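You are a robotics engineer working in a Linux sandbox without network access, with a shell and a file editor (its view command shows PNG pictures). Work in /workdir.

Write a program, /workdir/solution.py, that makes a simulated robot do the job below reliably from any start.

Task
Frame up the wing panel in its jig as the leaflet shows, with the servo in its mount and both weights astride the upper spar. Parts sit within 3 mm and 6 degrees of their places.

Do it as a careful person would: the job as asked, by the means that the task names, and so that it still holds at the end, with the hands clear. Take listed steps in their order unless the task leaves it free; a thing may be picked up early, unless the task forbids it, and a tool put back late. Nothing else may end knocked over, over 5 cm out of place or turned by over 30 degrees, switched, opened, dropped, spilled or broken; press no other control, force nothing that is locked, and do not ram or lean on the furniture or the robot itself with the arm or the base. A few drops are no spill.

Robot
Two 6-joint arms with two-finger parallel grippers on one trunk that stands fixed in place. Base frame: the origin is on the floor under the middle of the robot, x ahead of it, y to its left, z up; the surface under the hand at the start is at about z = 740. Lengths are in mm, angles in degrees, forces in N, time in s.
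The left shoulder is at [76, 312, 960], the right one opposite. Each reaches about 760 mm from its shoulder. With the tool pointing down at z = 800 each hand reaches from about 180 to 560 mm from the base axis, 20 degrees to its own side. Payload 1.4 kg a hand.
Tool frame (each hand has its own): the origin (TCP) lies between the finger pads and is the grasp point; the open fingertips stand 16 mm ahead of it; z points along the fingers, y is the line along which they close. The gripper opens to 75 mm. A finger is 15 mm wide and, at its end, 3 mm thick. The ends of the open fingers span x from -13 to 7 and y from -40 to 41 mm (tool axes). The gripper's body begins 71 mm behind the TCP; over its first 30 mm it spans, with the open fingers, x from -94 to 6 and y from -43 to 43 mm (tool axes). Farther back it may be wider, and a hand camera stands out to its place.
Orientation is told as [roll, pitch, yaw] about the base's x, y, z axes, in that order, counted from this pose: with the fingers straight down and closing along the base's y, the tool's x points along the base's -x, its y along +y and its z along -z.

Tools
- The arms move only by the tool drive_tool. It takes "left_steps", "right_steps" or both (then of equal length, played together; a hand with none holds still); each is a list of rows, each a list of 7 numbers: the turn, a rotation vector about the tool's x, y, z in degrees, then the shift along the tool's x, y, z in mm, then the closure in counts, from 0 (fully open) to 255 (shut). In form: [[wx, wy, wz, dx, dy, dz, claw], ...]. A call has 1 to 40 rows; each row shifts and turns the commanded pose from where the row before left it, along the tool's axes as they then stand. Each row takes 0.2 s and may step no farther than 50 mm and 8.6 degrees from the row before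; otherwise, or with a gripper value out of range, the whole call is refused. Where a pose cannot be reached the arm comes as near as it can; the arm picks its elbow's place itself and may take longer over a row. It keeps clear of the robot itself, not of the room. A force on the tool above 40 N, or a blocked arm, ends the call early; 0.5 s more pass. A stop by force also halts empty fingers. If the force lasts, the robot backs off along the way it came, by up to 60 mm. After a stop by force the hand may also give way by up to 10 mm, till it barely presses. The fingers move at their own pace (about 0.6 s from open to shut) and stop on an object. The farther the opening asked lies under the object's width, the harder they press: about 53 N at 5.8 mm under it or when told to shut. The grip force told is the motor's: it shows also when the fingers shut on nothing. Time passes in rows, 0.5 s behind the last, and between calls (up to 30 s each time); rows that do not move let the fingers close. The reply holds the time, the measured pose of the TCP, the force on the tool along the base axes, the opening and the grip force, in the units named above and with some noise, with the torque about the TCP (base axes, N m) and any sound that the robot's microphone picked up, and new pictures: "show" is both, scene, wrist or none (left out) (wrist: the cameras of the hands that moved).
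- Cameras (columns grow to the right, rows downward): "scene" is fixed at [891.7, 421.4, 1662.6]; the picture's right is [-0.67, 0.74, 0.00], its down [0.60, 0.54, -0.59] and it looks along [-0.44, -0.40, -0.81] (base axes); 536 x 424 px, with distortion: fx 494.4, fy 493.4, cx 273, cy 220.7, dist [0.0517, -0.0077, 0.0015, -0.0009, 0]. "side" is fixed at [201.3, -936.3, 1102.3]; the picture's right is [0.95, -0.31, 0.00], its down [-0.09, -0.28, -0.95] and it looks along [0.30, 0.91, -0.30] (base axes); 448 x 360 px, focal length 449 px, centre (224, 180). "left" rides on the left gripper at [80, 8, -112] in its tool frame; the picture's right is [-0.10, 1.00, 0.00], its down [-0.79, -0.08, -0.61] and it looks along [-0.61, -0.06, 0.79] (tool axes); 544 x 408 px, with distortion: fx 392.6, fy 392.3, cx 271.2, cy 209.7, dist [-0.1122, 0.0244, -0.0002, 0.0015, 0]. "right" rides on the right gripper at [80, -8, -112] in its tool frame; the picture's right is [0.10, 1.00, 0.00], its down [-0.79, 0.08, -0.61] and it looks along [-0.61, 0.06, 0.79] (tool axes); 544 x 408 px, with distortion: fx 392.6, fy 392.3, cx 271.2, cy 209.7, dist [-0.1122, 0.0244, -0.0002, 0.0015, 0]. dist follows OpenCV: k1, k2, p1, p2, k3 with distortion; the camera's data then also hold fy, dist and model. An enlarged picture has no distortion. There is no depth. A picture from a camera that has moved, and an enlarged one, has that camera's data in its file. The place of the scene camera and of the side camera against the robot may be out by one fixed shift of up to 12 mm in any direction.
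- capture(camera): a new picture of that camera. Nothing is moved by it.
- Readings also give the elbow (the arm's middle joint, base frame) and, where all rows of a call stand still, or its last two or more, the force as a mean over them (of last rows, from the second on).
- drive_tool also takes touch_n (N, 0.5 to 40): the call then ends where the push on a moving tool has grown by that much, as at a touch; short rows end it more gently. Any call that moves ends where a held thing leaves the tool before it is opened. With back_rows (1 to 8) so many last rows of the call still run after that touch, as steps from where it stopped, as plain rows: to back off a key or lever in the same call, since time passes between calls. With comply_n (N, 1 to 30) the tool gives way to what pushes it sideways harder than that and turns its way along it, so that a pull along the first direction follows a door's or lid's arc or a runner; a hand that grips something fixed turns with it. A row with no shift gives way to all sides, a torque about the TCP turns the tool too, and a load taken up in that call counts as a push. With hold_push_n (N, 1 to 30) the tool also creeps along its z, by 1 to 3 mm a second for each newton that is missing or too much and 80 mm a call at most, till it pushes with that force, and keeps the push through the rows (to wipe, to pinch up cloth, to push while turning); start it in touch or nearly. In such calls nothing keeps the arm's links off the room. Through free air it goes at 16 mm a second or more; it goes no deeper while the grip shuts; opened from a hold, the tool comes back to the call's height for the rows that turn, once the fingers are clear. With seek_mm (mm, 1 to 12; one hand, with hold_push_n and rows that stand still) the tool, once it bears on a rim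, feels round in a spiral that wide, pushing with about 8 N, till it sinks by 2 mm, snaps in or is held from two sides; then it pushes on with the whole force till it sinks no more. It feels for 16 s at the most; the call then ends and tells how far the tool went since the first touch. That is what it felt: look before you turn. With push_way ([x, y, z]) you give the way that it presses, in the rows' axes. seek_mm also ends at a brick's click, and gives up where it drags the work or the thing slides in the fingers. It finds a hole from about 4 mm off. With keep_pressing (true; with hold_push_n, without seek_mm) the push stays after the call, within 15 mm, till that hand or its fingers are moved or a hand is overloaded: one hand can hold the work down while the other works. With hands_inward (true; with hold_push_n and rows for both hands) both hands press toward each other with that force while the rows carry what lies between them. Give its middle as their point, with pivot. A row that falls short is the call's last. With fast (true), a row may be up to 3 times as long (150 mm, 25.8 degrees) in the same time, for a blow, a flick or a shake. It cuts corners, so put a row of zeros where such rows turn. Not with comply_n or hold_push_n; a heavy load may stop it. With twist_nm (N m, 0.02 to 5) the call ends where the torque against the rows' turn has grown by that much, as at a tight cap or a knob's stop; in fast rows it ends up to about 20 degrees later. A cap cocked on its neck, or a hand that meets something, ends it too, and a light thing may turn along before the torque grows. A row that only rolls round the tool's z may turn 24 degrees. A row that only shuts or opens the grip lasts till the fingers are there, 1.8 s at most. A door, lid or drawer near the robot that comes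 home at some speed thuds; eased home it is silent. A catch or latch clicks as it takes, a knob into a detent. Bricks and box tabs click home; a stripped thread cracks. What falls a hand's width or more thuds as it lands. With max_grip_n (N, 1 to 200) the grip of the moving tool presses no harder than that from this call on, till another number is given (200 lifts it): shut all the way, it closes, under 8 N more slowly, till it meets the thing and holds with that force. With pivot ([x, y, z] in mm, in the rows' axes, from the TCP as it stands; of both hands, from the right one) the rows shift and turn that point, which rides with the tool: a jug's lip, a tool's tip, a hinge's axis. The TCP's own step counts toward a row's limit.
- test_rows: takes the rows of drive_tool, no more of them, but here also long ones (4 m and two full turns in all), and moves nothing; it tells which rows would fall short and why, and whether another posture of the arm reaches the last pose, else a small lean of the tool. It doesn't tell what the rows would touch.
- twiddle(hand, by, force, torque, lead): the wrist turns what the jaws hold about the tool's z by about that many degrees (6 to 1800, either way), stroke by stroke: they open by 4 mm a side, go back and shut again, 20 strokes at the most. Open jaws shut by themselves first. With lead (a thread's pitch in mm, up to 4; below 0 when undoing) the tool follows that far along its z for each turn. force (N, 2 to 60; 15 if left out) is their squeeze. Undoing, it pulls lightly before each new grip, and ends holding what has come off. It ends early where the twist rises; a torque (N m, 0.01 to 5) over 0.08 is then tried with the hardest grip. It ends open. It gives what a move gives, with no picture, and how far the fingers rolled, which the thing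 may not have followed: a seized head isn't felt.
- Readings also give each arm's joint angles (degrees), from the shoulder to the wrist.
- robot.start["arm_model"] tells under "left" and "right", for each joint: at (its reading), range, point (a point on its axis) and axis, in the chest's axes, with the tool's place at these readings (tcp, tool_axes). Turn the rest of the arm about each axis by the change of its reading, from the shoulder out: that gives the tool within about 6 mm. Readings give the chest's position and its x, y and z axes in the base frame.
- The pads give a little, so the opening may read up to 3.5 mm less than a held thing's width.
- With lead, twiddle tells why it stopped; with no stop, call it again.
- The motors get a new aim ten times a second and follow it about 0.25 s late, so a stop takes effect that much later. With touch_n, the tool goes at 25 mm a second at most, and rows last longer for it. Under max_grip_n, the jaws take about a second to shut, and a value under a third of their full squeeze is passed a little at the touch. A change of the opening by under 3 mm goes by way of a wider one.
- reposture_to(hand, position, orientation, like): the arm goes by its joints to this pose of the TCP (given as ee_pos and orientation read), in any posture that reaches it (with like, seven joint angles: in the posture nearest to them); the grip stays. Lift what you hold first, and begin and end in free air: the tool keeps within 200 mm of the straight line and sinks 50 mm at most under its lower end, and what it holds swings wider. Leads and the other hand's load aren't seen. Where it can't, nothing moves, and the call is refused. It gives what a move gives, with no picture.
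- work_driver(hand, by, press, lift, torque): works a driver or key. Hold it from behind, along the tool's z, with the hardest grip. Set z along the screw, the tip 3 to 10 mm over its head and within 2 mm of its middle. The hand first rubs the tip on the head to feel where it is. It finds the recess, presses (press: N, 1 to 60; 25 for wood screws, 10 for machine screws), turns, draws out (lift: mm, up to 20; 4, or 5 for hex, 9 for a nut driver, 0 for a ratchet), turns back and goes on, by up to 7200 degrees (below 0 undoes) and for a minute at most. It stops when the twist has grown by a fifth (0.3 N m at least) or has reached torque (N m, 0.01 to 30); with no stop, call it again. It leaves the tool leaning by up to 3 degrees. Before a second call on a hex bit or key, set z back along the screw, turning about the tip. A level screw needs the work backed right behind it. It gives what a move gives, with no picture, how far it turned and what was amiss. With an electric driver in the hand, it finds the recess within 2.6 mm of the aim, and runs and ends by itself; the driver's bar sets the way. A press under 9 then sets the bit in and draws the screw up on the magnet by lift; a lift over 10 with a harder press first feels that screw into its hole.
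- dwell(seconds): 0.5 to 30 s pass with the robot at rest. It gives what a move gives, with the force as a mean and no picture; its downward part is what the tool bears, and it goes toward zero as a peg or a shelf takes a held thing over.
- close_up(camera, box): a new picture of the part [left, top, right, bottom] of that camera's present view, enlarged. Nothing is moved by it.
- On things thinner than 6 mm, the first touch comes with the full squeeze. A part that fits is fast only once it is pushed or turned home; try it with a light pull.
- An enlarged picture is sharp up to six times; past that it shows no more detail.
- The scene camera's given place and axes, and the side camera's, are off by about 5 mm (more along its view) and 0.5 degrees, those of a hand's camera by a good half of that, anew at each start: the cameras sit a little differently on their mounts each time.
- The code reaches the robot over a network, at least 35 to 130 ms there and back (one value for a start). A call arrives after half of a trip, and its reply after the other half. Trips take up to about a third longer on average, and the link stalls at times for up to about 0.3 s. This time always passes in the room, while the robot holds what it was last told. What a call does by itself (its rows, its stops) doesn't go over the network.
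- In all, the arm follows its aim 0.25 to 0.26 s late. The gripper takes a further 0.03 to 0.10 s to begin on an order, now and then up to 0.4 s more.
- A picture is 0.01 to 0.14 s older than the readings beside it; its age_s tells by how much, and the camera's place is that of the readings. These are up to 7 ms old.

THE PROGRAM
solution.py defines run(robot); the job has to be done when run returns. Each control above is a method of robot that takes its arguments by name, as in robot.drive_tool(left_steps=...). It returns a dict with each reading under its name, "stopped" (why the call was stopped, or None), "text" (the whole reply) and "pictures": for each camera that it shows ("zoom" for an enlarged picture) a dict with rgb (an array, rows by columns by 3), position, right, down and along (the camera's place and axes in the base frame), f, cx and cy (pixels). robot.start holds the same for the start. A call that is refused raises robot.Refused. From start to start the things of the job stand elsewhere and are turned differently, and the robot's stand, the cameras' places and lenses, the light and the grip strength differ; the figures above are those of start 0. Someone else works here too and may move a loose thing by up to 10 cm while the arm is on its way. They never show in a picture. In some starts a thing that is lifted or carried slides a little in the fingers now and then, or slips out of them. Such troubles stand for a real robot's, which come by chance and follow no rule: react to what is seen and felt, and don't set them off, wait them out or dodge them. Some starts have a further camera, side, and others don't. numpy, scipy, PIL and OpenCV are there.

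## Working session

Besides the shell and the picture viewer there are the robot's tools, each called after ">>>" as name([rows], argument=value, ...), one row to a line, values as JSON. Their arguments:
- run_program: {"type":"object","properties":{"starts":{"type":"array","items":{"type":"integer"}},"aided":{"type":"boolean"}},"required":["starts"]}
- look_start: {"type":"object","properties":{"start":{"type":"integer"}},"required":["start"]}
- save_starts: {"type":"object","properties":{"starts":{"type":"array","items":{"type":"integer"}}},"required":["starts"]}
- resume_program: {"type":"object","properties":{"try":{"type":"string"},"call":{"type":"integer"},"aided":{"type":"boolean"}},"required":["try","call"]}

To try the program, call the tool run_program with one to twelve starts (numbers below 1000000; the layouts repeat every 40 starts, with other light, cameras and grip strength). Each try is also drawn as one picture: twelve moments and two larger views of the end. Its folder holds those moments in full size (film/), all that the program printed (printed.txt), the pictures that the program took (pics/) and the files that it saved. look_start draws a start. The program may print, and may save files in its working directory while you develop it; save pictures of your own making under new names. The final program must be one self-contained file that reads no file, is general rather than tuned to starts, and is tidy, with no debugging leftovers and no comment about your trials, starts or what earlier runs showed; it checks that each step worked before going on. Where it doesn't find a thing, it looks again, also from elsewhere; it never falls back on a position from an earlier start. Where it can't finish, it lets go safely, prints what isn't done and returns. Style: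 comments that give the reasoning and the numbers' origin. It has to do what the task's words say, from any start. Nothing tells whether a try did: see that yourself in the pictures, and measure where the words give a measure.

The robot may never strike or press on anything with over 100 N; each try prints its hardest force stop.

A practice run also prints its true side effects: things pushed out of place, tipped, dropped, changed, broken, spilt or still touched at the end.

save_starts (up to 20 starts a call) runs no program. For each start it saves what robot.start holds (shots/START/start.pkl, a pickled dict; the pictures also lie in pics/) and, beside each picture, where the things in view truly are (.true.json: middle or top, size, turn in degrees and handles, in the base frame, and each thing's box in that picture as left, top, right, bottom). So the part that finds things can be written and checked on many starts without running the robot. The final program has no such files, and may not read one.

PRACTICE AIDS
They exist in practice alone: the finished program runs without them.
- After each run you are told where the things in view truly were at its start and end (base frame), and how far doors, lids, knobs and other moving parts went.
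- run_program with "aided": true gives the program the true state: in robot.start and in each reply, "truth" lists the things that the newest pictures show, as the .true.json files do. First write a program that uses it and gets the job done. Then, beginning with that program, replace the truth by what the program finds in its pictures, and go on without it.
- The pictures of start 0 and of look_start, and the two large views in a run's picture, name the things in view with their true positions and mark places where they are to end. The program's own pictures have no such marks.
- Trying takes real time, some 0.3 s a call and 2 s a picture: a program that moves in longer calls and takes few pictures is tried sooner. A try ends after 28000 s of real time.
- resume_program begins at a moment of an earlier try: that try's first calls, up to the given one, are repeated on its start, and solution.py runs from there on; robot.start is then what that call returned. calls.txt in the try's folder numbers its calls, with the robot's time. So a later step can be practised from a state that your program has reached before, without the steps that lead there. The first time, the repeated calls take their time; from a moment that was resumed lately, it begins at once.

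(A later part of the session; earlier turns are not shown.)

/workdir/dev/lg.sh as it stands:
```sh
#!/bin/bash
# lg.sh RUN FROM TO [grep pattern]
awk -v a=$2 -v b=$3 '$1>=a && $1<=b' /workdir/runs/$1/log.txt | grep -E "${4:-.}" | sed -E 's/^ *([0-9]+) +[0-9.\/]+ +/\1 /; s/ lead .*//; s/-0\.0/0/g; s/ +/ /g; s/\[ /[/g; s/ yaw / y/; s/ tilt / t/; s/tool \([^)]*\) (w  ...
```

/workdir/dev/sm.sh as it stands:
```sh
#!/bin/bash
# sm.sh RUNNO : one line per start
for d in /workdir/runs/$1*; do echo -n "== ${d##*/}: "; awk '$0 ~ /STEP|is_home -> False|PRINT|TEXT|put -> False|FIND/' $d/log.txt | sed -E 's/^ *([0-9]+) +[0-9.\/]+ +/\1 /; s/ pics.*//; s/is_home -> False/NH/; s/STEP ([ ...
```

```bash
cd /workdir; python3 - <<'E'
import pickle,cv2,numpy as np
rows=[]
for s in 25,26:
    d=pickle.load(open(f'shots/{s}/start.pkl','rb'))['pictures']
    ims=[cv2.resize(d[k]['rgb'],(544,408)) for k in ('scene','left','right')]
    rows.append(np.hstack(ims))
cv2.imwrite('pics/m.png',np.vstack(rows)[...,::-1])
E
cat dev/tplan.py; cat dev/t4.py; cat dev/probe_chest.py; cat dev/build.py; cat dev/hook.py
```

```text
import sys; sys.path.insert(0,'/workdir/dev')
from dv import *
order=[BALSA_RIB,ORANGE_RIB,BROWN_RIB,BALSA_RIB,BALSA_RIB,ORANGE_RIB,BALSA_RIB,BROWN_RIB,BALSA_RIB]
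def world(x,y):
    j=Job(Fake(0)); j.calibration.jig=at(x,y,766); j.calibration.state[:]=0
    j.things=[Thing(k,at(35,yy,-14)) for k,yy in zip(order,RACK_SLOTS)]+[Thing(k,at(-35,yy,-2,yaw=90)) for k,yy in zip((SPRUCE_SPAR,CARBON_SPAR,SPRUCE_SPAR,CARBON_SPAR,LEADING_EDGE,TRAILING_EDGE),LANES)]
    j.things+=[Thing(MOUNT,at(-180,90,-14,yaw=50)),Thing(SERVO,at(-200,-100,-20,pitch=-90,yaw=10)),Thing(WEIGHT,at(-185,265,-14,yaw=30)),Thing(WEIGHT,at(-26,491,-26,yaw=100))]
    return j
def describe(m):
    t=m.grasp.tool@FINGERTIP; R=(m.place.T@m.grasp.tool)[:3,:3]@TOOL_DOWN; e=Rotation.from_matrix(R).as_euler('xyz',degrees=True)
    return '%s(%.0f,%.0f,%.1f)p%.0f y%.0f c%.1f%s'%(m.arm.side[0].upper(),*t[:3,3],e[1],e[2],m.cost,'' if m.final else '>%.0f,%.0f'%(m.place.T[0,3],m.place.T[1,3])+('T' if m.place.tipped is not None else ''))
if __name__=='__main__':
  for x,y in eval(sys.argv[1]):
    j=world(x,y); t0=time.time(); out=[]
    for name,kind,place in STEPS:
        th=min([t for t in j.things if t.kind is kind and not t.placed],key=lambda t:np.linalg.norm(t.T[:3,3]-place.T[:3,3])); o=[]
        for k in range(3):
            m=j.plan(th,ON_TAILS if kind is TRAILING_EDGE else place)
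            if m.grasp is None: o.append('FAIL'); break
            m.final=any(gap(m.place.T,w.T)[0]<.1 for w in (ON_TAILS if kind is TRAILING_EDGE else place).ways(kind)); o.append(describe(m)); th.T=m.place.T if m.place.tipped is None else m.place.tipped
            if m.final: break
        th.T=place.T; th.placed=True; out.append(name.replace(' rib in slot','')[:9]+':'+' '.join(o))
    print((x,y),round(time.time()-t0),'s',' | '.join(out))
exec(open('/workdir/dev/rl.py').read())
import re
P=files('032_start138')['probe']; rows={}
FR,TOP,BOT=map(float,sys.argv[1:4]); OUT=np.vstack([fingers_solid(48).edge_points(8),BODY_POINTS])
for side,y,z,yaw,pitch,text in P:
    m=re.search(r'row 2: ([^;]*); short by ([\d.]+) mm and ([\d.]+)',text)
    if 'row 1' in text or not m or 'body' not in m[1]: s='   -    '
    else:
        x=120+float(m[2]); T=at(x,y,z,0,pitch,yaw)@pose(TOOL_DOWN); p=apply(T,OUT); g=np.maximum(np.maximum(p[:,0]-FR,p[:,2]-TOP),BOT-p[:,2]); i=g.argmin(); h=OUT[i]
        part='c' if h[0]>60 else 'f' if h[2]>-56 else 'm' if h[0]<-90 else 'r' if abs(h[1])>60 else 'w'
        s='%3.0f%s%+3.0f%s'%(x,'b' if 'body' in m[1] else 'j',g[i],part)
    if side=='right': rows.setdefault((side[0],z,yaw),[]).append(s)
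print('pitch -25 0 15 25 35 45')
for k,v in rows.items(): print(k,' | '.join(v))
def run(robot):
    import pickle
    job = _Job(robot); arm = job.left; out = []
    for y in (0, 190):
        for z in (770, 810, 850):
            for roll, pitch, yaw in [(0,0,0),(0,20,0),(0,40,0),(0,0,-45),(0,30,-45),(0,0,-90),(0,30,-90),(0,-30,-90),(20,0,-90),(-20,0,-90),(0,0,60),(0,30,45),(0,0,-120)]:
                T0 = at(340, y, z, roll, pitch, yaw) @ pose(TOOL_DOWN)
                T1 = shifted(T0, (0, 0, 100))
                rows, now = [], arm.aim
                for T in [T1, T0] + [shifted(T0, (-5 * k, 0, 0)) for k in range(1, 39)]:
                    t = to_twist(inv(now) @ T); rows.append([*(t[:3] / DEG).round(2).tolist(), *t[3:].round(1).tolist(), 0]); now = T
                try: text = robot.test_rows(left_steps=rows)['text']
                except robot.Refused as e: text = 'REFUSED ' + str(e)
                out.append(((y, z, roll, pitch, yaw), text))
    pickle.dump(out, open('probe.pkl', 'wb')); builtins.print(out[0][1][:600])
"""build.py [final] | [stop=K] [resume=runs/NNN_startS:K]"""
import sys, glob, pickle, base64, zlib
o=dict(a.split('=') if '=' in a else (a,1) for a in sys.argv[1:])
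src=''.join(open(f).read() for f in sorted(glob.glob('/workdir/src/*.py')))
if 'final' not in o:
    res=''
    if 'resume' in o:
        d,k=o['resume'].split(':'); F=pickle.load(open(d+'/files.pkl','rb')); blob=pickle.loads(F['%04d.snap'%int(k[1:])])['job'] if k[0]=='c' else F['step%02d.state'%int(k)]
        res=base64.b64encode(zlib.compress(pickle.dumps((blob,F['true_jig'])))).decode(); print('resume at call',pickle.loads(blob)['calls'])
    src+='\nSTOP_AT=%d\nRESUME=%r\n'%(int(o.get('stop',99)),res)+open('/workdir/dev/hook.py').read()
    if 'extra' in o: src+=open(o['extra']).read()
open('/workdir/solution.py','w').write(src); compile(src,'s','exec')

# ---------------- development hook (not in the final program) ----------------
import pickle, base64, os, traceback, zlib, time as _time, builtins
np.set_printoptions(precision=1, suppress=True, linewidth=200)
KINDS = {k.name: k for k in KIT}
class Dev:
    calls = 0; t = 0.; truth = {}; log = None; job = None; last = None; pics = 0; replies = []
def log(*a):
    if Dev.log is not None:
        Dev.log.write('%4d %6.1f/%.0f ' % (Dev.calls, Dev.t, _time.time() - Dev.t0) + ' '.join(str(x) for x in a) + '\n'); Dev.log.flush()
def print(*a):
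    log('PRINT', *a); builtins.print('[%d]' % Dev.calls, *a)
def fmt(T):
    if T is None: return 'None'
    return '(%.1f %.1f %.1f|%.1f %.1f %.1f)' % (*T[:3, 3], *Rotation.from_matrix(T[:3, :3]).as_euler('xyz', degrees=True))
def ftool(T): return fmt(T @ pose(TOOL_DOWN))
class Proxy:
    def __init__(s, r): s._r = r; s.start = r.start; s.Refused = r.Refused
    def __getattr__(s, name):
        f = getattr(s._r, name)
        def call(**k):
            Dev.calls += 1
            if Dev.calls == 1150: raise Halt
            r = f(**k); Dev.t = r.get('t', Dev.t); Dev.last = r
            if 'truth' in r and r.get('pictures'): Dev.truth = r['truth']
            if r.get('pictures'): Dev.pics += 1
            Dev.replies.append((Dev.calls, name, k, {a: b for a, b in r.items() if a not in ('pictures',)}))
            if r.get('stopped'): log('STOPPED', r['stopped'])
            extra = [l for l in r.get('text', '').split('\n') if any(w in l.lower() for w in ('sound', 'heard', 'thud', 'click', 'slid', 'short'))]
            if name == 'test_rows': log('  test', r['text'][:250]); extra = []
            if extra: log('TEXT', extra)
            return r
        return call
def dump(job):
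    d = dict(cal=dict(job.calibration.__dict__), calls=Dev.calls, job={k: v for k, v in job.__dict__.items() if k not in ('calibration', 'arms', 'left', 'right', 'things', 'robot', 'find_jig', 'take_stock', 'tried', 'leads')})
    idx = lambda t: None if t is None else [i for i, o in enumerate(job.things) if o is t][0]
    d['arms'] = [dict({k: v for k, v in a.__dict__.items() if k not in ('robot', 'calibration', 'chain', 'load', 'lens', 'cell', 'move')}, move=a.move and (a.move.grasp.tool, a.move.grasp.width), chain=dict(a.chain.__dict__), load=idx(a.load),
                      lens=dict(a.lens, rgb=a.lens['rgb'].shape)) for a in job.arms]
    d['things'] = [dict({k: v for k, v in t.__dict__.items() if isinstance(v, (np.ndarray, int, float, bool, np.bool_, type(None), str, list))}, kind=t.kind.name, holder=t.holder and t.holder.side) for t in job.things]
    return pickle.dumps(d)
def restore(blob, robot):
    d = pickle.loads(blob); job = object.__new__(_Job); job.__dict__.update(d['job']); job.robot = robot; job.tried = []; job.leads = []
    job.calibration = Calibration.__new__(Calibration); job.calibration.__dict__.update(d['cal'])
    job.arms = []
    for a in d['arms']:
        arm = Arm.__new__(Arm); arm.__dict__.update(a); arm.robot, arm.calibration = robot, job.calibration
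        arm.chain = Chain.__new__(Chain); arm.chain.__dict__.update(a['chain']); arm.lens = dict(a['lens'], rgb=np.zeros(a['lens']['rgb'], np.uint8)); job.arms.append(arm)
        if arm.__dict__.get('move'): arm.move = Move(); arm.move.grasp = Grasp(*a['move'], 0)
    job.left, job.right = job.arms; job.things = []
    for t in d['things']:
        th = Thing(KINDS[t['kind']]); th.__dict__.update(t); th.kind = KINDS[t['kind']]; th.holder = t['holder'] and getattr(job, t['holder']); job.things.append(th)
    for arm in job.arms: arm.load = None if arm.load is None else job.things[arm.load]
    Dev.calls = d['calls']
    return job
def save_overlay(view, sightings, tag):
    if Dev.log is None: return
    im = cv2.resize(view.rgb.astype(np.uint8), None, fx=1.5, fy=1.5, interpolation=cv2.INTER_CUBIC)[..., ::-1].copy()
    for s in sightings:
        if hasattr(s, 'edges'):
            for p, f in zip(view.project(s.edges.points), s.found):
                cv2.circle(im, tuple(np.round(((p + .5) * 1.5 - .5) * 8).astype(int)), 7, (0, 255, 0) if f else (0, 0, 255), -1, cv2.LINE_AA, 3)
    cv2.putText(im, '%d %s' % (Dev.calls, tag), (5, 22), 0, .7, (0, 255, 255), 2)
    Dev.files['%04d_%s.jpg' % (Dev.calls, tag.replace(' ', '_'))] = cv2.imencode('.jpg', im, [1, 85])[1].tobytes()
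def truth_of(thing):
    """True middle minus estimated middle, in the jig frame."""
    things = Dev.truth.get('things', []) if isinstance(Dev.truth, dict) else Dev.truth
    if not things or thing.T is None or Dev.true_jig is None: return ''
    word = thing.kind.name.split()[0]
    c = [t for t in things if word in t['name'] and 'centre' in t]
    if not c: return ''
    m = thing.middle(); t = min(c, key=lambda t: np.linalg.norm(np.array(t['centre']) - Dev.true_jig - m))
    return 'TRUE %s yaw %s tilt %s off %s' % (np.array(t['centre']) - Dev.true_jig, t['yaw'], t['tilt'], np.array(t['centre']) - Dev.true_jig - m)
def wrap(cls, name, after, before=None):
    f = getattr(cls, name); static = any(isinstance(c.__dict__.get(name), staticmethod) for c in cls.__mro__)
    def g(self, *a, **k):
        if before: before(self, *a, **k)
        r = f(*a, **k) if static else f(self, *a, **k)
        if after: after(r, self, *a, **k)
        return r
    setattr(cls, name, g)
_likelier, _track = likelier, track
def likelier(a, b):
    Dev.sighting = _likelier(a, b); Dev.alt = '[%.0f|%.0f]' % (a.merit(), b.merit()); return Dev.sighting
Dev.tracks = []
def track(*a, **k):
    s = Dev.sighting = _track(*a, **k); Dev.alt = ''; Dev.tracks = Dev.tracks[-200:] + [s]; return s
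def _shot(r, self, arm, *a, **k):
    Dev.tracks = []; Dev.before = self.T.copy()
    if Dev.job is not None and Dev.log is not None:
        p = Dev.last['pictures']['zoom']
        Dev.files['%04d.snap' % Dev.calls] = pickle.dumps(dict(job=dump(Dev.job), side=arm.side, truth=Dev.truth, picture=dict(p, rgb=cv2.imencode('.png', p['rgb'])[1].tobytes())))
wrap(Shot, '__init__', _shot)
def _jig(r, self, shot):
    s = max(Dev.tracks, key=Sighting.merit) if Dev.tracks else Sighting(None, None)
    d = to_twist(inv(Dev.before) @ shot.T); tip = apply(inv(shot.arm.camera_mount()), (0, 0, 16))
    log('  look', shot.arm.side[0], 'jig', r, '%.2f %d' % (s.share, s.count), 'tipshift', apply(shot.T, tip) - apply(Dev.before, tip), 'tool', ftool(shot.arm.tool()))
    Dev.jig_sighting = s
    if not r: save_overlay(shot.view, [s], 'nojig')
wrap(Cell, 'learn_from_jig', _jig)
wrap(Cell, 'learn_from_fingers', lambda r, self, arm: log('  fingers', arm.side, r, '%.2f %d' % (Dev.tracks[-1].share, Dev.tracks[-1].count), self.calibration.part(arm.side, Calibration.MOUNT) / [DEG, DEG, DEG, 1, 1, 1]))
def _loc(r, self, shot, thing, *a, **k):
    s = Dev.sighting; log('  locate', shot.arm.side[0], thing.kind.name, r, '%.2f %d' % (s.share, s.count), Dev.alt, fmt(thing.T), truth_of(thing)); save_overlay(shot.view, [s, Dev.jig_sighting], 'loc')
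wrap(Cell, 'locate', _loc); wrap(Cell, 'locate_at', _loc)
def _load(r, self, shot, th, *a):
    s = Dev.sighting; t = to_twist(inv(FINGERTIP) @ th.T @ inv(Dev.held) @ FINGERTIP) / [DEG, DEG, DEG, 1, 1, 1]
    log('  load', 'own' if shot.arm is th.holder else 'side', r is not None, '%.2f %d' % (s.share, s.count), Dev.alt, fmt(th.where()), 'slid', t if shot.arm is th.holder else t[[1, 3, 5]], truth_of(th)); save_overlay(shot.view, [s, Dev.jig_sighting], 'load')
wrap(Cell, 'sight_load', _load, lambda self, shot, th, *a: setattr(Dev, 'held', th.T))
def _ident(r, self, looks, thing, poses):
    r = r[0].T, r[1], r[0]; shot = looks[-1][0]; mine = [s for s in Dev.tracks if hasattr(s, 'edges') and s.edges.view is shot.view and (r[0] is None or not thing.kind.differ(s.T, r[0], 15, 20))]
    s = max(mine or [Sighting(None, None)], key=Sighting.merit)
    log('  identify', thing.kind.name, 'margin', r[1], len(looks), len(poses), '%.2f %d' % (r[2].share, r[2].count), fmt(r[0]), truth_of(Thing(thing.kind, r[0]))); save_overlay(shot.view, [s], 'ident'); Dev.sighting = s
wrap(Finder, 'identify', _ident, lambda *a, **k: setattr(Dev, 'tracks', []))
wrap(Finder, 'survey', lambda r, self, *a, **k: log('  leads', [(l.hue, l.middle[:2].round().tolist(), round(l.area), round(np.ptp(l.points @ l.axis))) for l in self.leads]))
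def _play(r, self, aims, claw=None, **k):
    log('  play', self.side[0], len(aims), 'tool', ftool(self.tool()), 'w %.1f' % self.opening, 'F', np.array(Dev.last[self.side + '_ft_force']), ('held ' + fmt(self.load.where())) if self.load else '', 'lead', np.round(self.aimed - self.q, 2).tolist(), np.round(self.leads, 2).tolist())
wrap(Arm, 'play', _play)
def _follow(r, self, path, claw=None, free=True, forces=None):
    m = gap(self.chain.pose(path[-1]), self.chain.pose(self.q))[0]
    if free and m > 3: log('  miss %.1f F %.1f' % (m, self.force))
wrap(Arm, 'follow', _follow)
def _plan(m, self, thing, place):
    if m.grasp is None: return log(' PLAN none', thing.kind.name, fmt(thing.T))
    t = m.grasp.tool @ FINGERTIP
    log(' PLAN', thing.kind.name, m.arm.side, 'tip', t[:3, 3], 'from', ftool(thing.T @ m.grasp.tool), 'to', ftool(m.place.T @ m.grasp.tool), 'cost %.1f' % m.cost, 'final', any(gap(m.place.T, w.T)[0] < .1 for w in place.ways(thing.kind)), 'open', m.opening, m.parting)
wrap(Planner, 'plan', _plan)
for _n in 'pick put line_up level_spar nudge is_home let_go check push_out recover find make_room review give_back withdraw'.split():
    if hasattr(Job, _n): wrap(Job, _n, (lambda n: lambda r, *a, **k: isinstance(r, (bool, np.bool_)) and log(' ', n, '->', r))(_n), (lambda n: lambda *a, **k: log(' ' + n.upper()))(_n))
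def _stock(r, self):
    for t in self.things: log('  stock', t.kind.name, fmt(t.T), truth_of(t))
wrap(Finder, 'take_stock', _stock)
class Halt(BaseException): pass
def _before_install(self, *a, **k):
    n = sum(t.placed for t in self.things)
    Dev.files['step%02d.state' % n] = dump(self)
    log('STEP', n, STEPS[n][0] if n < len(STEPS) else '', 'pics', Dev.pics)
    if n >= STOP_AT: raise Halt
wrap(Job, 'install', None, _before_install)
_run, _Job = run, Job
def run(robot):
    global Job
    Dev.log = open('log.txt', 'w'); Dev.files = {}; Dev.true_jig = None; Dev.replies = []; Dev.calls = Dev.pics = 0; Dev.job = None
    robot = Proxy(robot); t0 = Dev.t0 = _time.time()
    Dev.truth = robot.start.get('truth', [])
    things = Dev.truth.get('things', []) if isinstance(Dev.truth, dict) else Dev.truth
    if RESUME:
        blob, Dev.true_jig = pickle.loads(zlib.decompress(base64.b64decode(RESUME)))
    else:
        ribs = [t['centre'] for t in things if 'rib' in t['name']]
        if len(ribs) == 9: Dev.true_jig = np.array([ribs[0][0] - 35, min(r[1] for r in ribs) - 201, 766])
    Dev.files['true_jig'] = Dev.true_jig
    def make(robot):
        Dev.job = restore(blob, robot) if RESUME else _Job(robot)
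        if RESUME:
            Dev.job.find_jig = Dev.job.take_stock = lambda: None
        return Dev.job
    class JobMaker:
        def __new__(cls, robot=None): return make(robot) if robot is not None else object.__new__(_Job)
    Job = JobMaker
    try:
        _run(robot)
    except Halt:
        print('halted')
    except Exception:
        log(traceback.format_exc()); print('CRASH', traceback.format_exc()[-200:])
    finally:
        Job = _Job
        builtins.print('calls %d pics %d t %.0f real %.0f' % (Dev.calls, Dev.pics, Dev.t, _time.time() - t0))
        Dev.files['replies'] = Dev.replies
        pickle.dump(Dev.files, open('files.pkl', 'wb'))
```

View /workdir/pics/m.png

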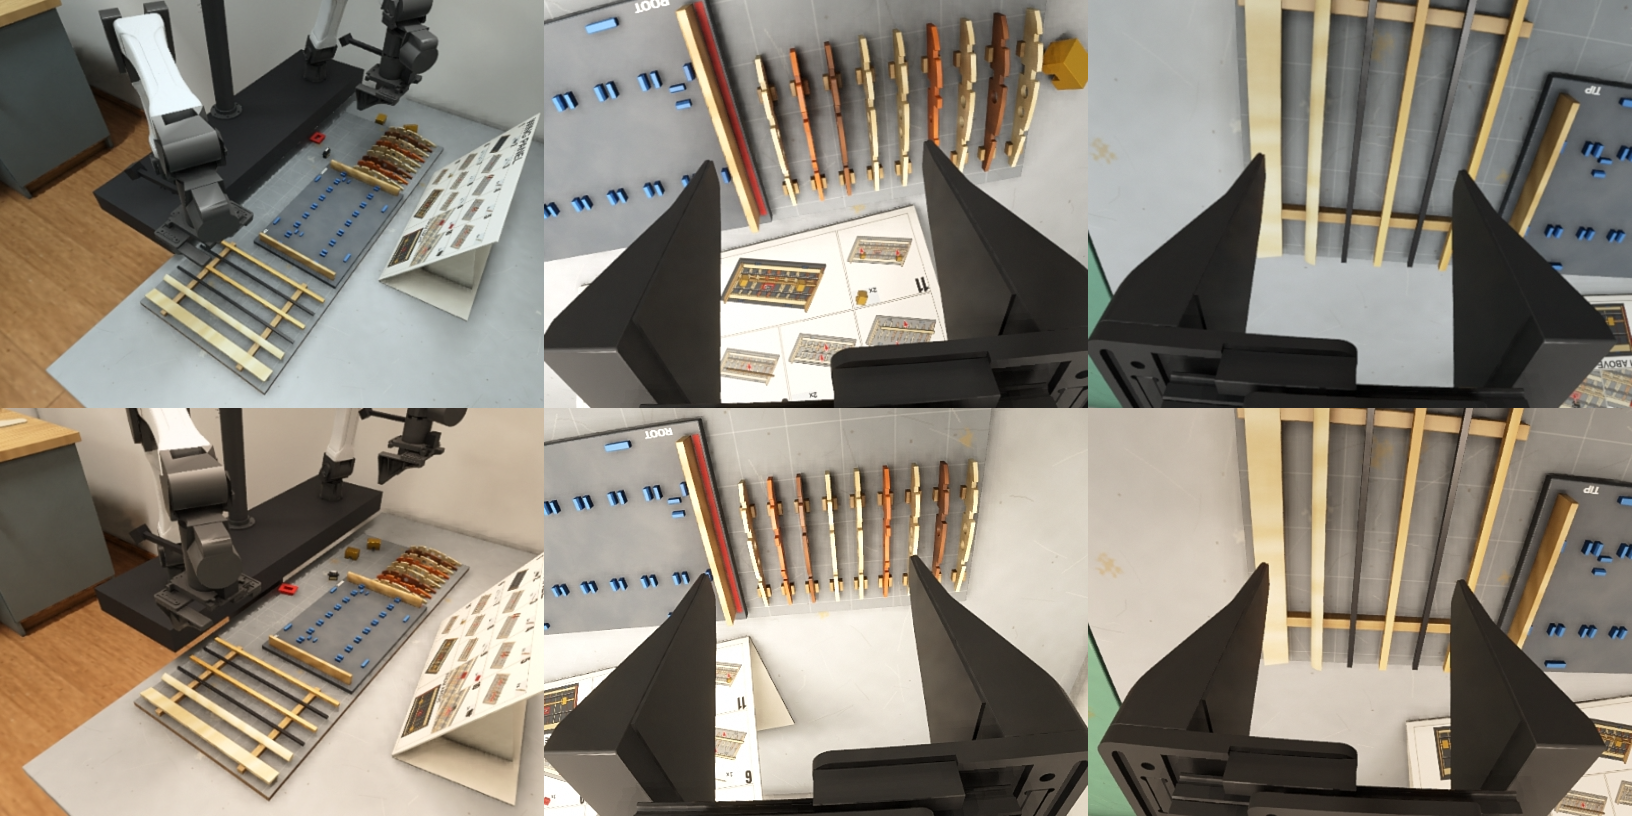

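```bash
cd /workdir; dev/lg.sh 033_start22 484 497 | cut -c1-230; echo; dev/lg.sh 033_start22 608 617; echo; dev/lg.sh 033_start22 652 657; echo; dev/lg.sh 033_start29 502 508; grep -E "^ *(491|492|612|655) .*TEXT" runs/033_start22/log.txt | cut -c1-500
```

```text
484 test every row is in reach
485 play l 26 w 30.2 F [0. 0.3 0.1] held (-150.1 -106.5 -4.7|-0.3 0.1 -0.1)
486 look l 0.68 164 [-1.5 0. -0.6]
486 load own T 0.81 81 (-149.5 -109.2 -4.7|-0.4 0 -0.4) slid [-0.1 0. -0.1 -0. 0.1 0. ] 
487 test every row is in reach
488 play l 6 w 30.2 F [-1.2 3. -0.2] held (-150.0 -107.2 -7.9|-0.3 -0.1 -0.2)
489 test every row is in reach
490 play l 7 w 30.2 F [-0.7 2. -0.3] held (-149.4 -104.9 -6.8|0 0 0.1)
491 TEXT ["left hand out of reach, approached as far as the arm can: row 8 (row 8: the arm would meet the robot's body; short by 9.0 mm and 2.0 degrees)"]
491 play l 12 w 30.2 F [-0.6 -2.9 3.6] held (-150.0 -106.0 -14.2|-0.1 0.1 0.2)
491 LET_GO
492 play l 3 tool (-164.2 -104.8 4.1|-0.5 40.7 179.9) w 48.0 F [-0.1 1.1 1.3] 
492 put -> T
493 test every row is in reach
494 play l 8 tool (-165.6 -100.9 23.1|-2.5 39.9 178.6) w 48.0 F [0. 3.8 0.2] 
494 PRINT the left arm was held up
494 RECOVER
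495 test every row is in reach
496 play l 12 tool (-166.0 -99.9 80.4|-2.5 39.3 178.5) w 48.0 F [-0.8 7.2 -0.9] 
496 PLAN servo right tip [0. 0. 18.5] from (-149.9 -104.5 20.3|-0.1 -0.1 -89.8) to (5.0 -17.5 40.2|0.0 0.0 -90.0) cost 2.8 final T open 28 28
496 PICK

608 look r 0.83 230 [-0. 0. -0.]
608 load side T 0.98 40 [39|39] (-26.8 92.5 17.7|0.2 -0.7 178.5) slid [0.2 -0.1 0.8] 
608 is_home -> T
608 LET_GO
609 play l 3 tool (-26.0 98.6 43.3|-0.6 -30.7 -90.2) w 53.1 F [-1.7 0.1 0.4] 
609 put -> T
610 play l 8 tool (-23.4 99.2 71.3|-0.7 -30.7 -89.9) w 53.1 F [-4.4 2.6 -1. ] 
610 miss 3.4 F 5.2
610 CHECK
611 look r 0.83 266 [-0. 0. 0.]
611 locate r weight T 0.95 73 [69|74] (-26.5 93.3 17.3|-0.5 0.3 179.4) 
612 TEXT ["left hand out of reach, approached as far as the arm can: row 29 (row 29: the arm can't take that pose from this posture; short by 6.0 mm and 1.0 degrees)"]
613 play l 45 tool (-65.6 75.2 100.0|4.9 -15.3 1.9) w 0.5 F [2.6 -2.7 0.2] 
613 PRINT the left arm was held up
613 RECOVER
614 play l 1 tool (-65.7 75.2 99.9|4.9 -15.3 1.8) w 0.5 F [2.1 -2.4 0.3] 
614 PLAN weight right tip [-0. -1.5 12.4] from (-26.7 85.3 42.7|-0.4 -30.5 89.6) to (-25.0 87.2 43.5|0.0 -30.0 90.0) cost 1.8 final T open 52 52
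614 PICK
615 play l 32 tool (-151.7 398.8 159.5|-0.7 -40.6 -42.2) w 75.0 F [-0.2 -0.4 0.9] 
615 PRINT the left arm was held up
615 RECOVER
616 play l 1 tool (-151.7 398.8 159.5|-0.7 -40.6 -42.2) w 75.0 F [0.2 -0.5 -0.3] 
616 PLAN weight right tip [-0. -1.5 12.4] from (-26.7 87.9 44.2|0.4 30.5 -90.4) to (-25.0 89.8 45.0|0.0 30.0 -90.0) cost 4.0 final T open 52 52
616 PICK
617 play l 4 tool (-151.5 399.7 167.6|-0.4 -40.4 -42.9) w 75.0 F [-0.3 -0.4 0. ] 

652 play l 3 tool (-143.6 410.5 10.5|-0.2 -20.1 13.1) w 36.0 F [1.5 0.4 -0.2] 
652 PUT
654 play l 47 w 35.9 F [0. 0. -1.1] held (-154.4 -19.9 50.9|-1.8 -0.1 -0.6)
655 play l 3 w 35.9 F [-1.2 0.2 -1.3] held (-154.4 -19.8 50.9|-1.8 -0.1 -0.6)
655 PRINT the left arm was held up
655 RECOVER
656 play l 2 w 35.9 F [-3.6 4.7 -2.8] held (-154.2 -20.8 61.0|-1.9 -0.2 -0.6)
657 play l 3 w 35.9 F [1. -0.1 -2.5] held (-154.2 -21.1 61.6|-2.0 -0.2 -0.6)
657 PUT

502 test every row is in reach
503 play l 2 tool (-215.3 -7.2 85.1|0.2 0.0 -74.7) w 0.0 F [0.4 -1.6 1.1] 
504 look l jig False 0.00 0 [0. 0. 0.]
505 look l 0.98 152 [1.4 0. -0.6]
505 identify servo margin T 2 10 0.86 107 (-209.2 -1.5 -19.9|-165.2 -89.7 -177.9) 
505 find -> T
505 FIND
506 TEXT ["left hand out of reach, approached as far as the arm can: row 18 (row 18: the arm would meet the robot's body; short by 13.0 mm and 2.0 degrees)"]
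506 play l 25 tool (-200.2 310.1 84.1|0.4 -0.6 -14.5) w 0.0 F [1.6 -0.8 0. ] 
506 PRINT the left arm was held up
507 play l 18 tool (-230.1 116.8 223.6|-0.3 0.5 0.1) w 0.0 F [-1.2 0.8 -0.4] 
508 look l 0.94 275 [1.1 -0.2 -0.2]
508 leads [('brass', [126.0, -188.0], 349, 50), ('brass', [64.0, 484.0], 1565, 68), ('brass', [106.0, -153.0], 121, 15), ('brass', [126.0, -188.0], 336, 50), ('brass', [64.0, 484.0], 1562, 6
 491  995.5/1967 TEXT ["left hand out of reach, approached as far as the arm can: row 8 (row 8: the arm would meet the robot's body; short by 9.0 mm and 2.0 degrees)"]
 612 1218.6/2537 TEXT ["left hand out of reach, approached as far as the arm can: row 29 (row 29: the arm can't take that pose from this posture; short by 6.0 mm and 1.0 degrees)"]
```

```bash
cd /workdir; dev/sm.sh 033 | sed -E 's/[0-9]+ S([0-9]|1[0-4]);//g' | cut -c1-700
```

```text
== 033_start20: 234 NH;390 S15;390 FIND;399 FIND;402 FIND;405 FIND;452 S16;509 NH;512 NH;519 NH;522 NH;528 NH;534 S17;556 S18;592 NH;595 NH;612 The panel is framed up.;
== 033_start21: 115 NH;138 NH;346 NH;368 NH;374 S15;374 FIND;379 FIND;389 FIND;391 FIND;418 S16;441 S17;469 S18;495 NH;514 S18;548 The panel is framed up.;
== 033_start22: 96 NH;238 NH;260 NH;413 S15;413 FIND;418 FIND;421 FIND;426 FIND;449 S16;491 TEXT ["left hand out of reach, approached as far as the arm can: row 8 (row 8: the arm;494 the left arm was held up;516 S17;556 NH;593 NH;596 NH;612 TEXT ["left hand out of reach, approached as far as the arm can: row 29 (row 29: the a;613 the left arm was held up;615 the left arm was held up;637 S18;655 the left arm was held up;712 The panel is framed up.;
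== 033_start23: 192 NH;211 NH;251 NH;343 S15;343 FIND;348 FIND;359 FIND;362 FIND;374 the mount is not where it was;375 FIND;397 NH;400 NH;409 S16;435 S17;460 S18;524 The panel is framed up.;
== 033_start24: 416 S15;416 FIND;425 FIND;427 FIND;430 FIND;470 S16;475 the right arm cannot reach [-130.  -32.   97.];475 the right arm cannot reach [-130.  -32.   97.];475 the right arm cannot reach [-130.  -32.   97.];475 the right arm cannot reach [-130.  -32.   97.];475 the right arm cannot reach [-130.  -32.   97.];475 the right arm cannot reach [-130.  -32.   97.];475 the right arm cannot reach [-130.  -32.   97.];475 the right arm cannot reach [-130.  -32.   97.];475 the right arm cannot reach [-130.  -32.   97.];475 the right arm cannot reach [-130.  -32.   97.];475 the right arm cannot reach [-130.  -32.   97.];475 the right arm cannot reach [-130.  -32.   97.];475 the servo would 
== 033_start25: 8 the right arm cannot reach [-150. -400.  170.];16 the right arm cannot reach [-150. -400.  170.];24 the right arm cannot reach [-150. -400.  170.];32 the right arm cannot reach [-150. -400.  170.];33 the right arm cannot reach [-150. -400.  170.];33 the right arm cannot reach [-150. -400.  170.];33 the right arm cannot reach [-150. -400.  170.];33 NOT DONE;
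== 033_start26: 44 the right arm cannot reach [-150. -400.  170.];45 the right arm cannot reach [-150. -400.  170.];46 the right arm cannot reach [-150. -400.  170.];47 the right arm cannot reach [-150. -400.  170.];48 the right arm cannot reach [-150. -400.  170.];49 the right arm cannot reach [-150. -400.  170.];50 the brown rib would not go in;50 the right arm cannot reach [-150. -400.  170.];51 the right arm cannot reach [-150. -400.  170.];52 the right arm cannot reach [-150. -400.  170.];53 the right arm cannot reach [-150. -400.  170.];54 the right arm cannot reach [-150. -400.  170.];55 the right arm cannot reach [-150. -400.  170.];56 the right arm cannot reach [-150. -400.  170.];5
== 033_start27: 219 NH;239 NH;261 FIND;393 S15;393 FIND;399 FIND;428 FIND;433 FIND;474 S16;497 S17;517 S18;550 The panel is framed up.;
== 033_start28: 146 NH;259 NH;342 the fingers did not close on the spruce spar;359 NH;362 NH;371 S15;371 FIND;377 FIND;379 FIND;381 FIND;422 S16;436 NH;439 NH;446 NH;449 NH;461 S17;466 the weight is not where it was;467 FIND;497 S18;534 The panel is framed up.;
== 033_start29: 165 NH;338 S15;338 FIND;344 FIND;505 FIND;506 TEXT ["left hand out of reach, approached as far as the arm can: row 18 (row 18: the a;506 the left arm was held up;510 FIND;540 the mount is not where it was;541 FIND;565 NH;568 NH;577 S16;650 S17;680 S18;702 NH;705 NH;729 S18;729 the weight is out of place under other parts;731 NOT DONE;
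== 033_start30: 127 NH;373 NH;379 S15;379 FIND;386 FIND;388 FIND;391 FIND;415 S16;440 S17;465 S18;502 The panel is framed up.;
== 033_start31: 200 FIND;229 NH;232 NH;348 S15;348 FIND;354 FIND;385 FIND;388 FIND;413 S16;431 NH;439 S17;463 S18;501 The panel is framed up.;
```

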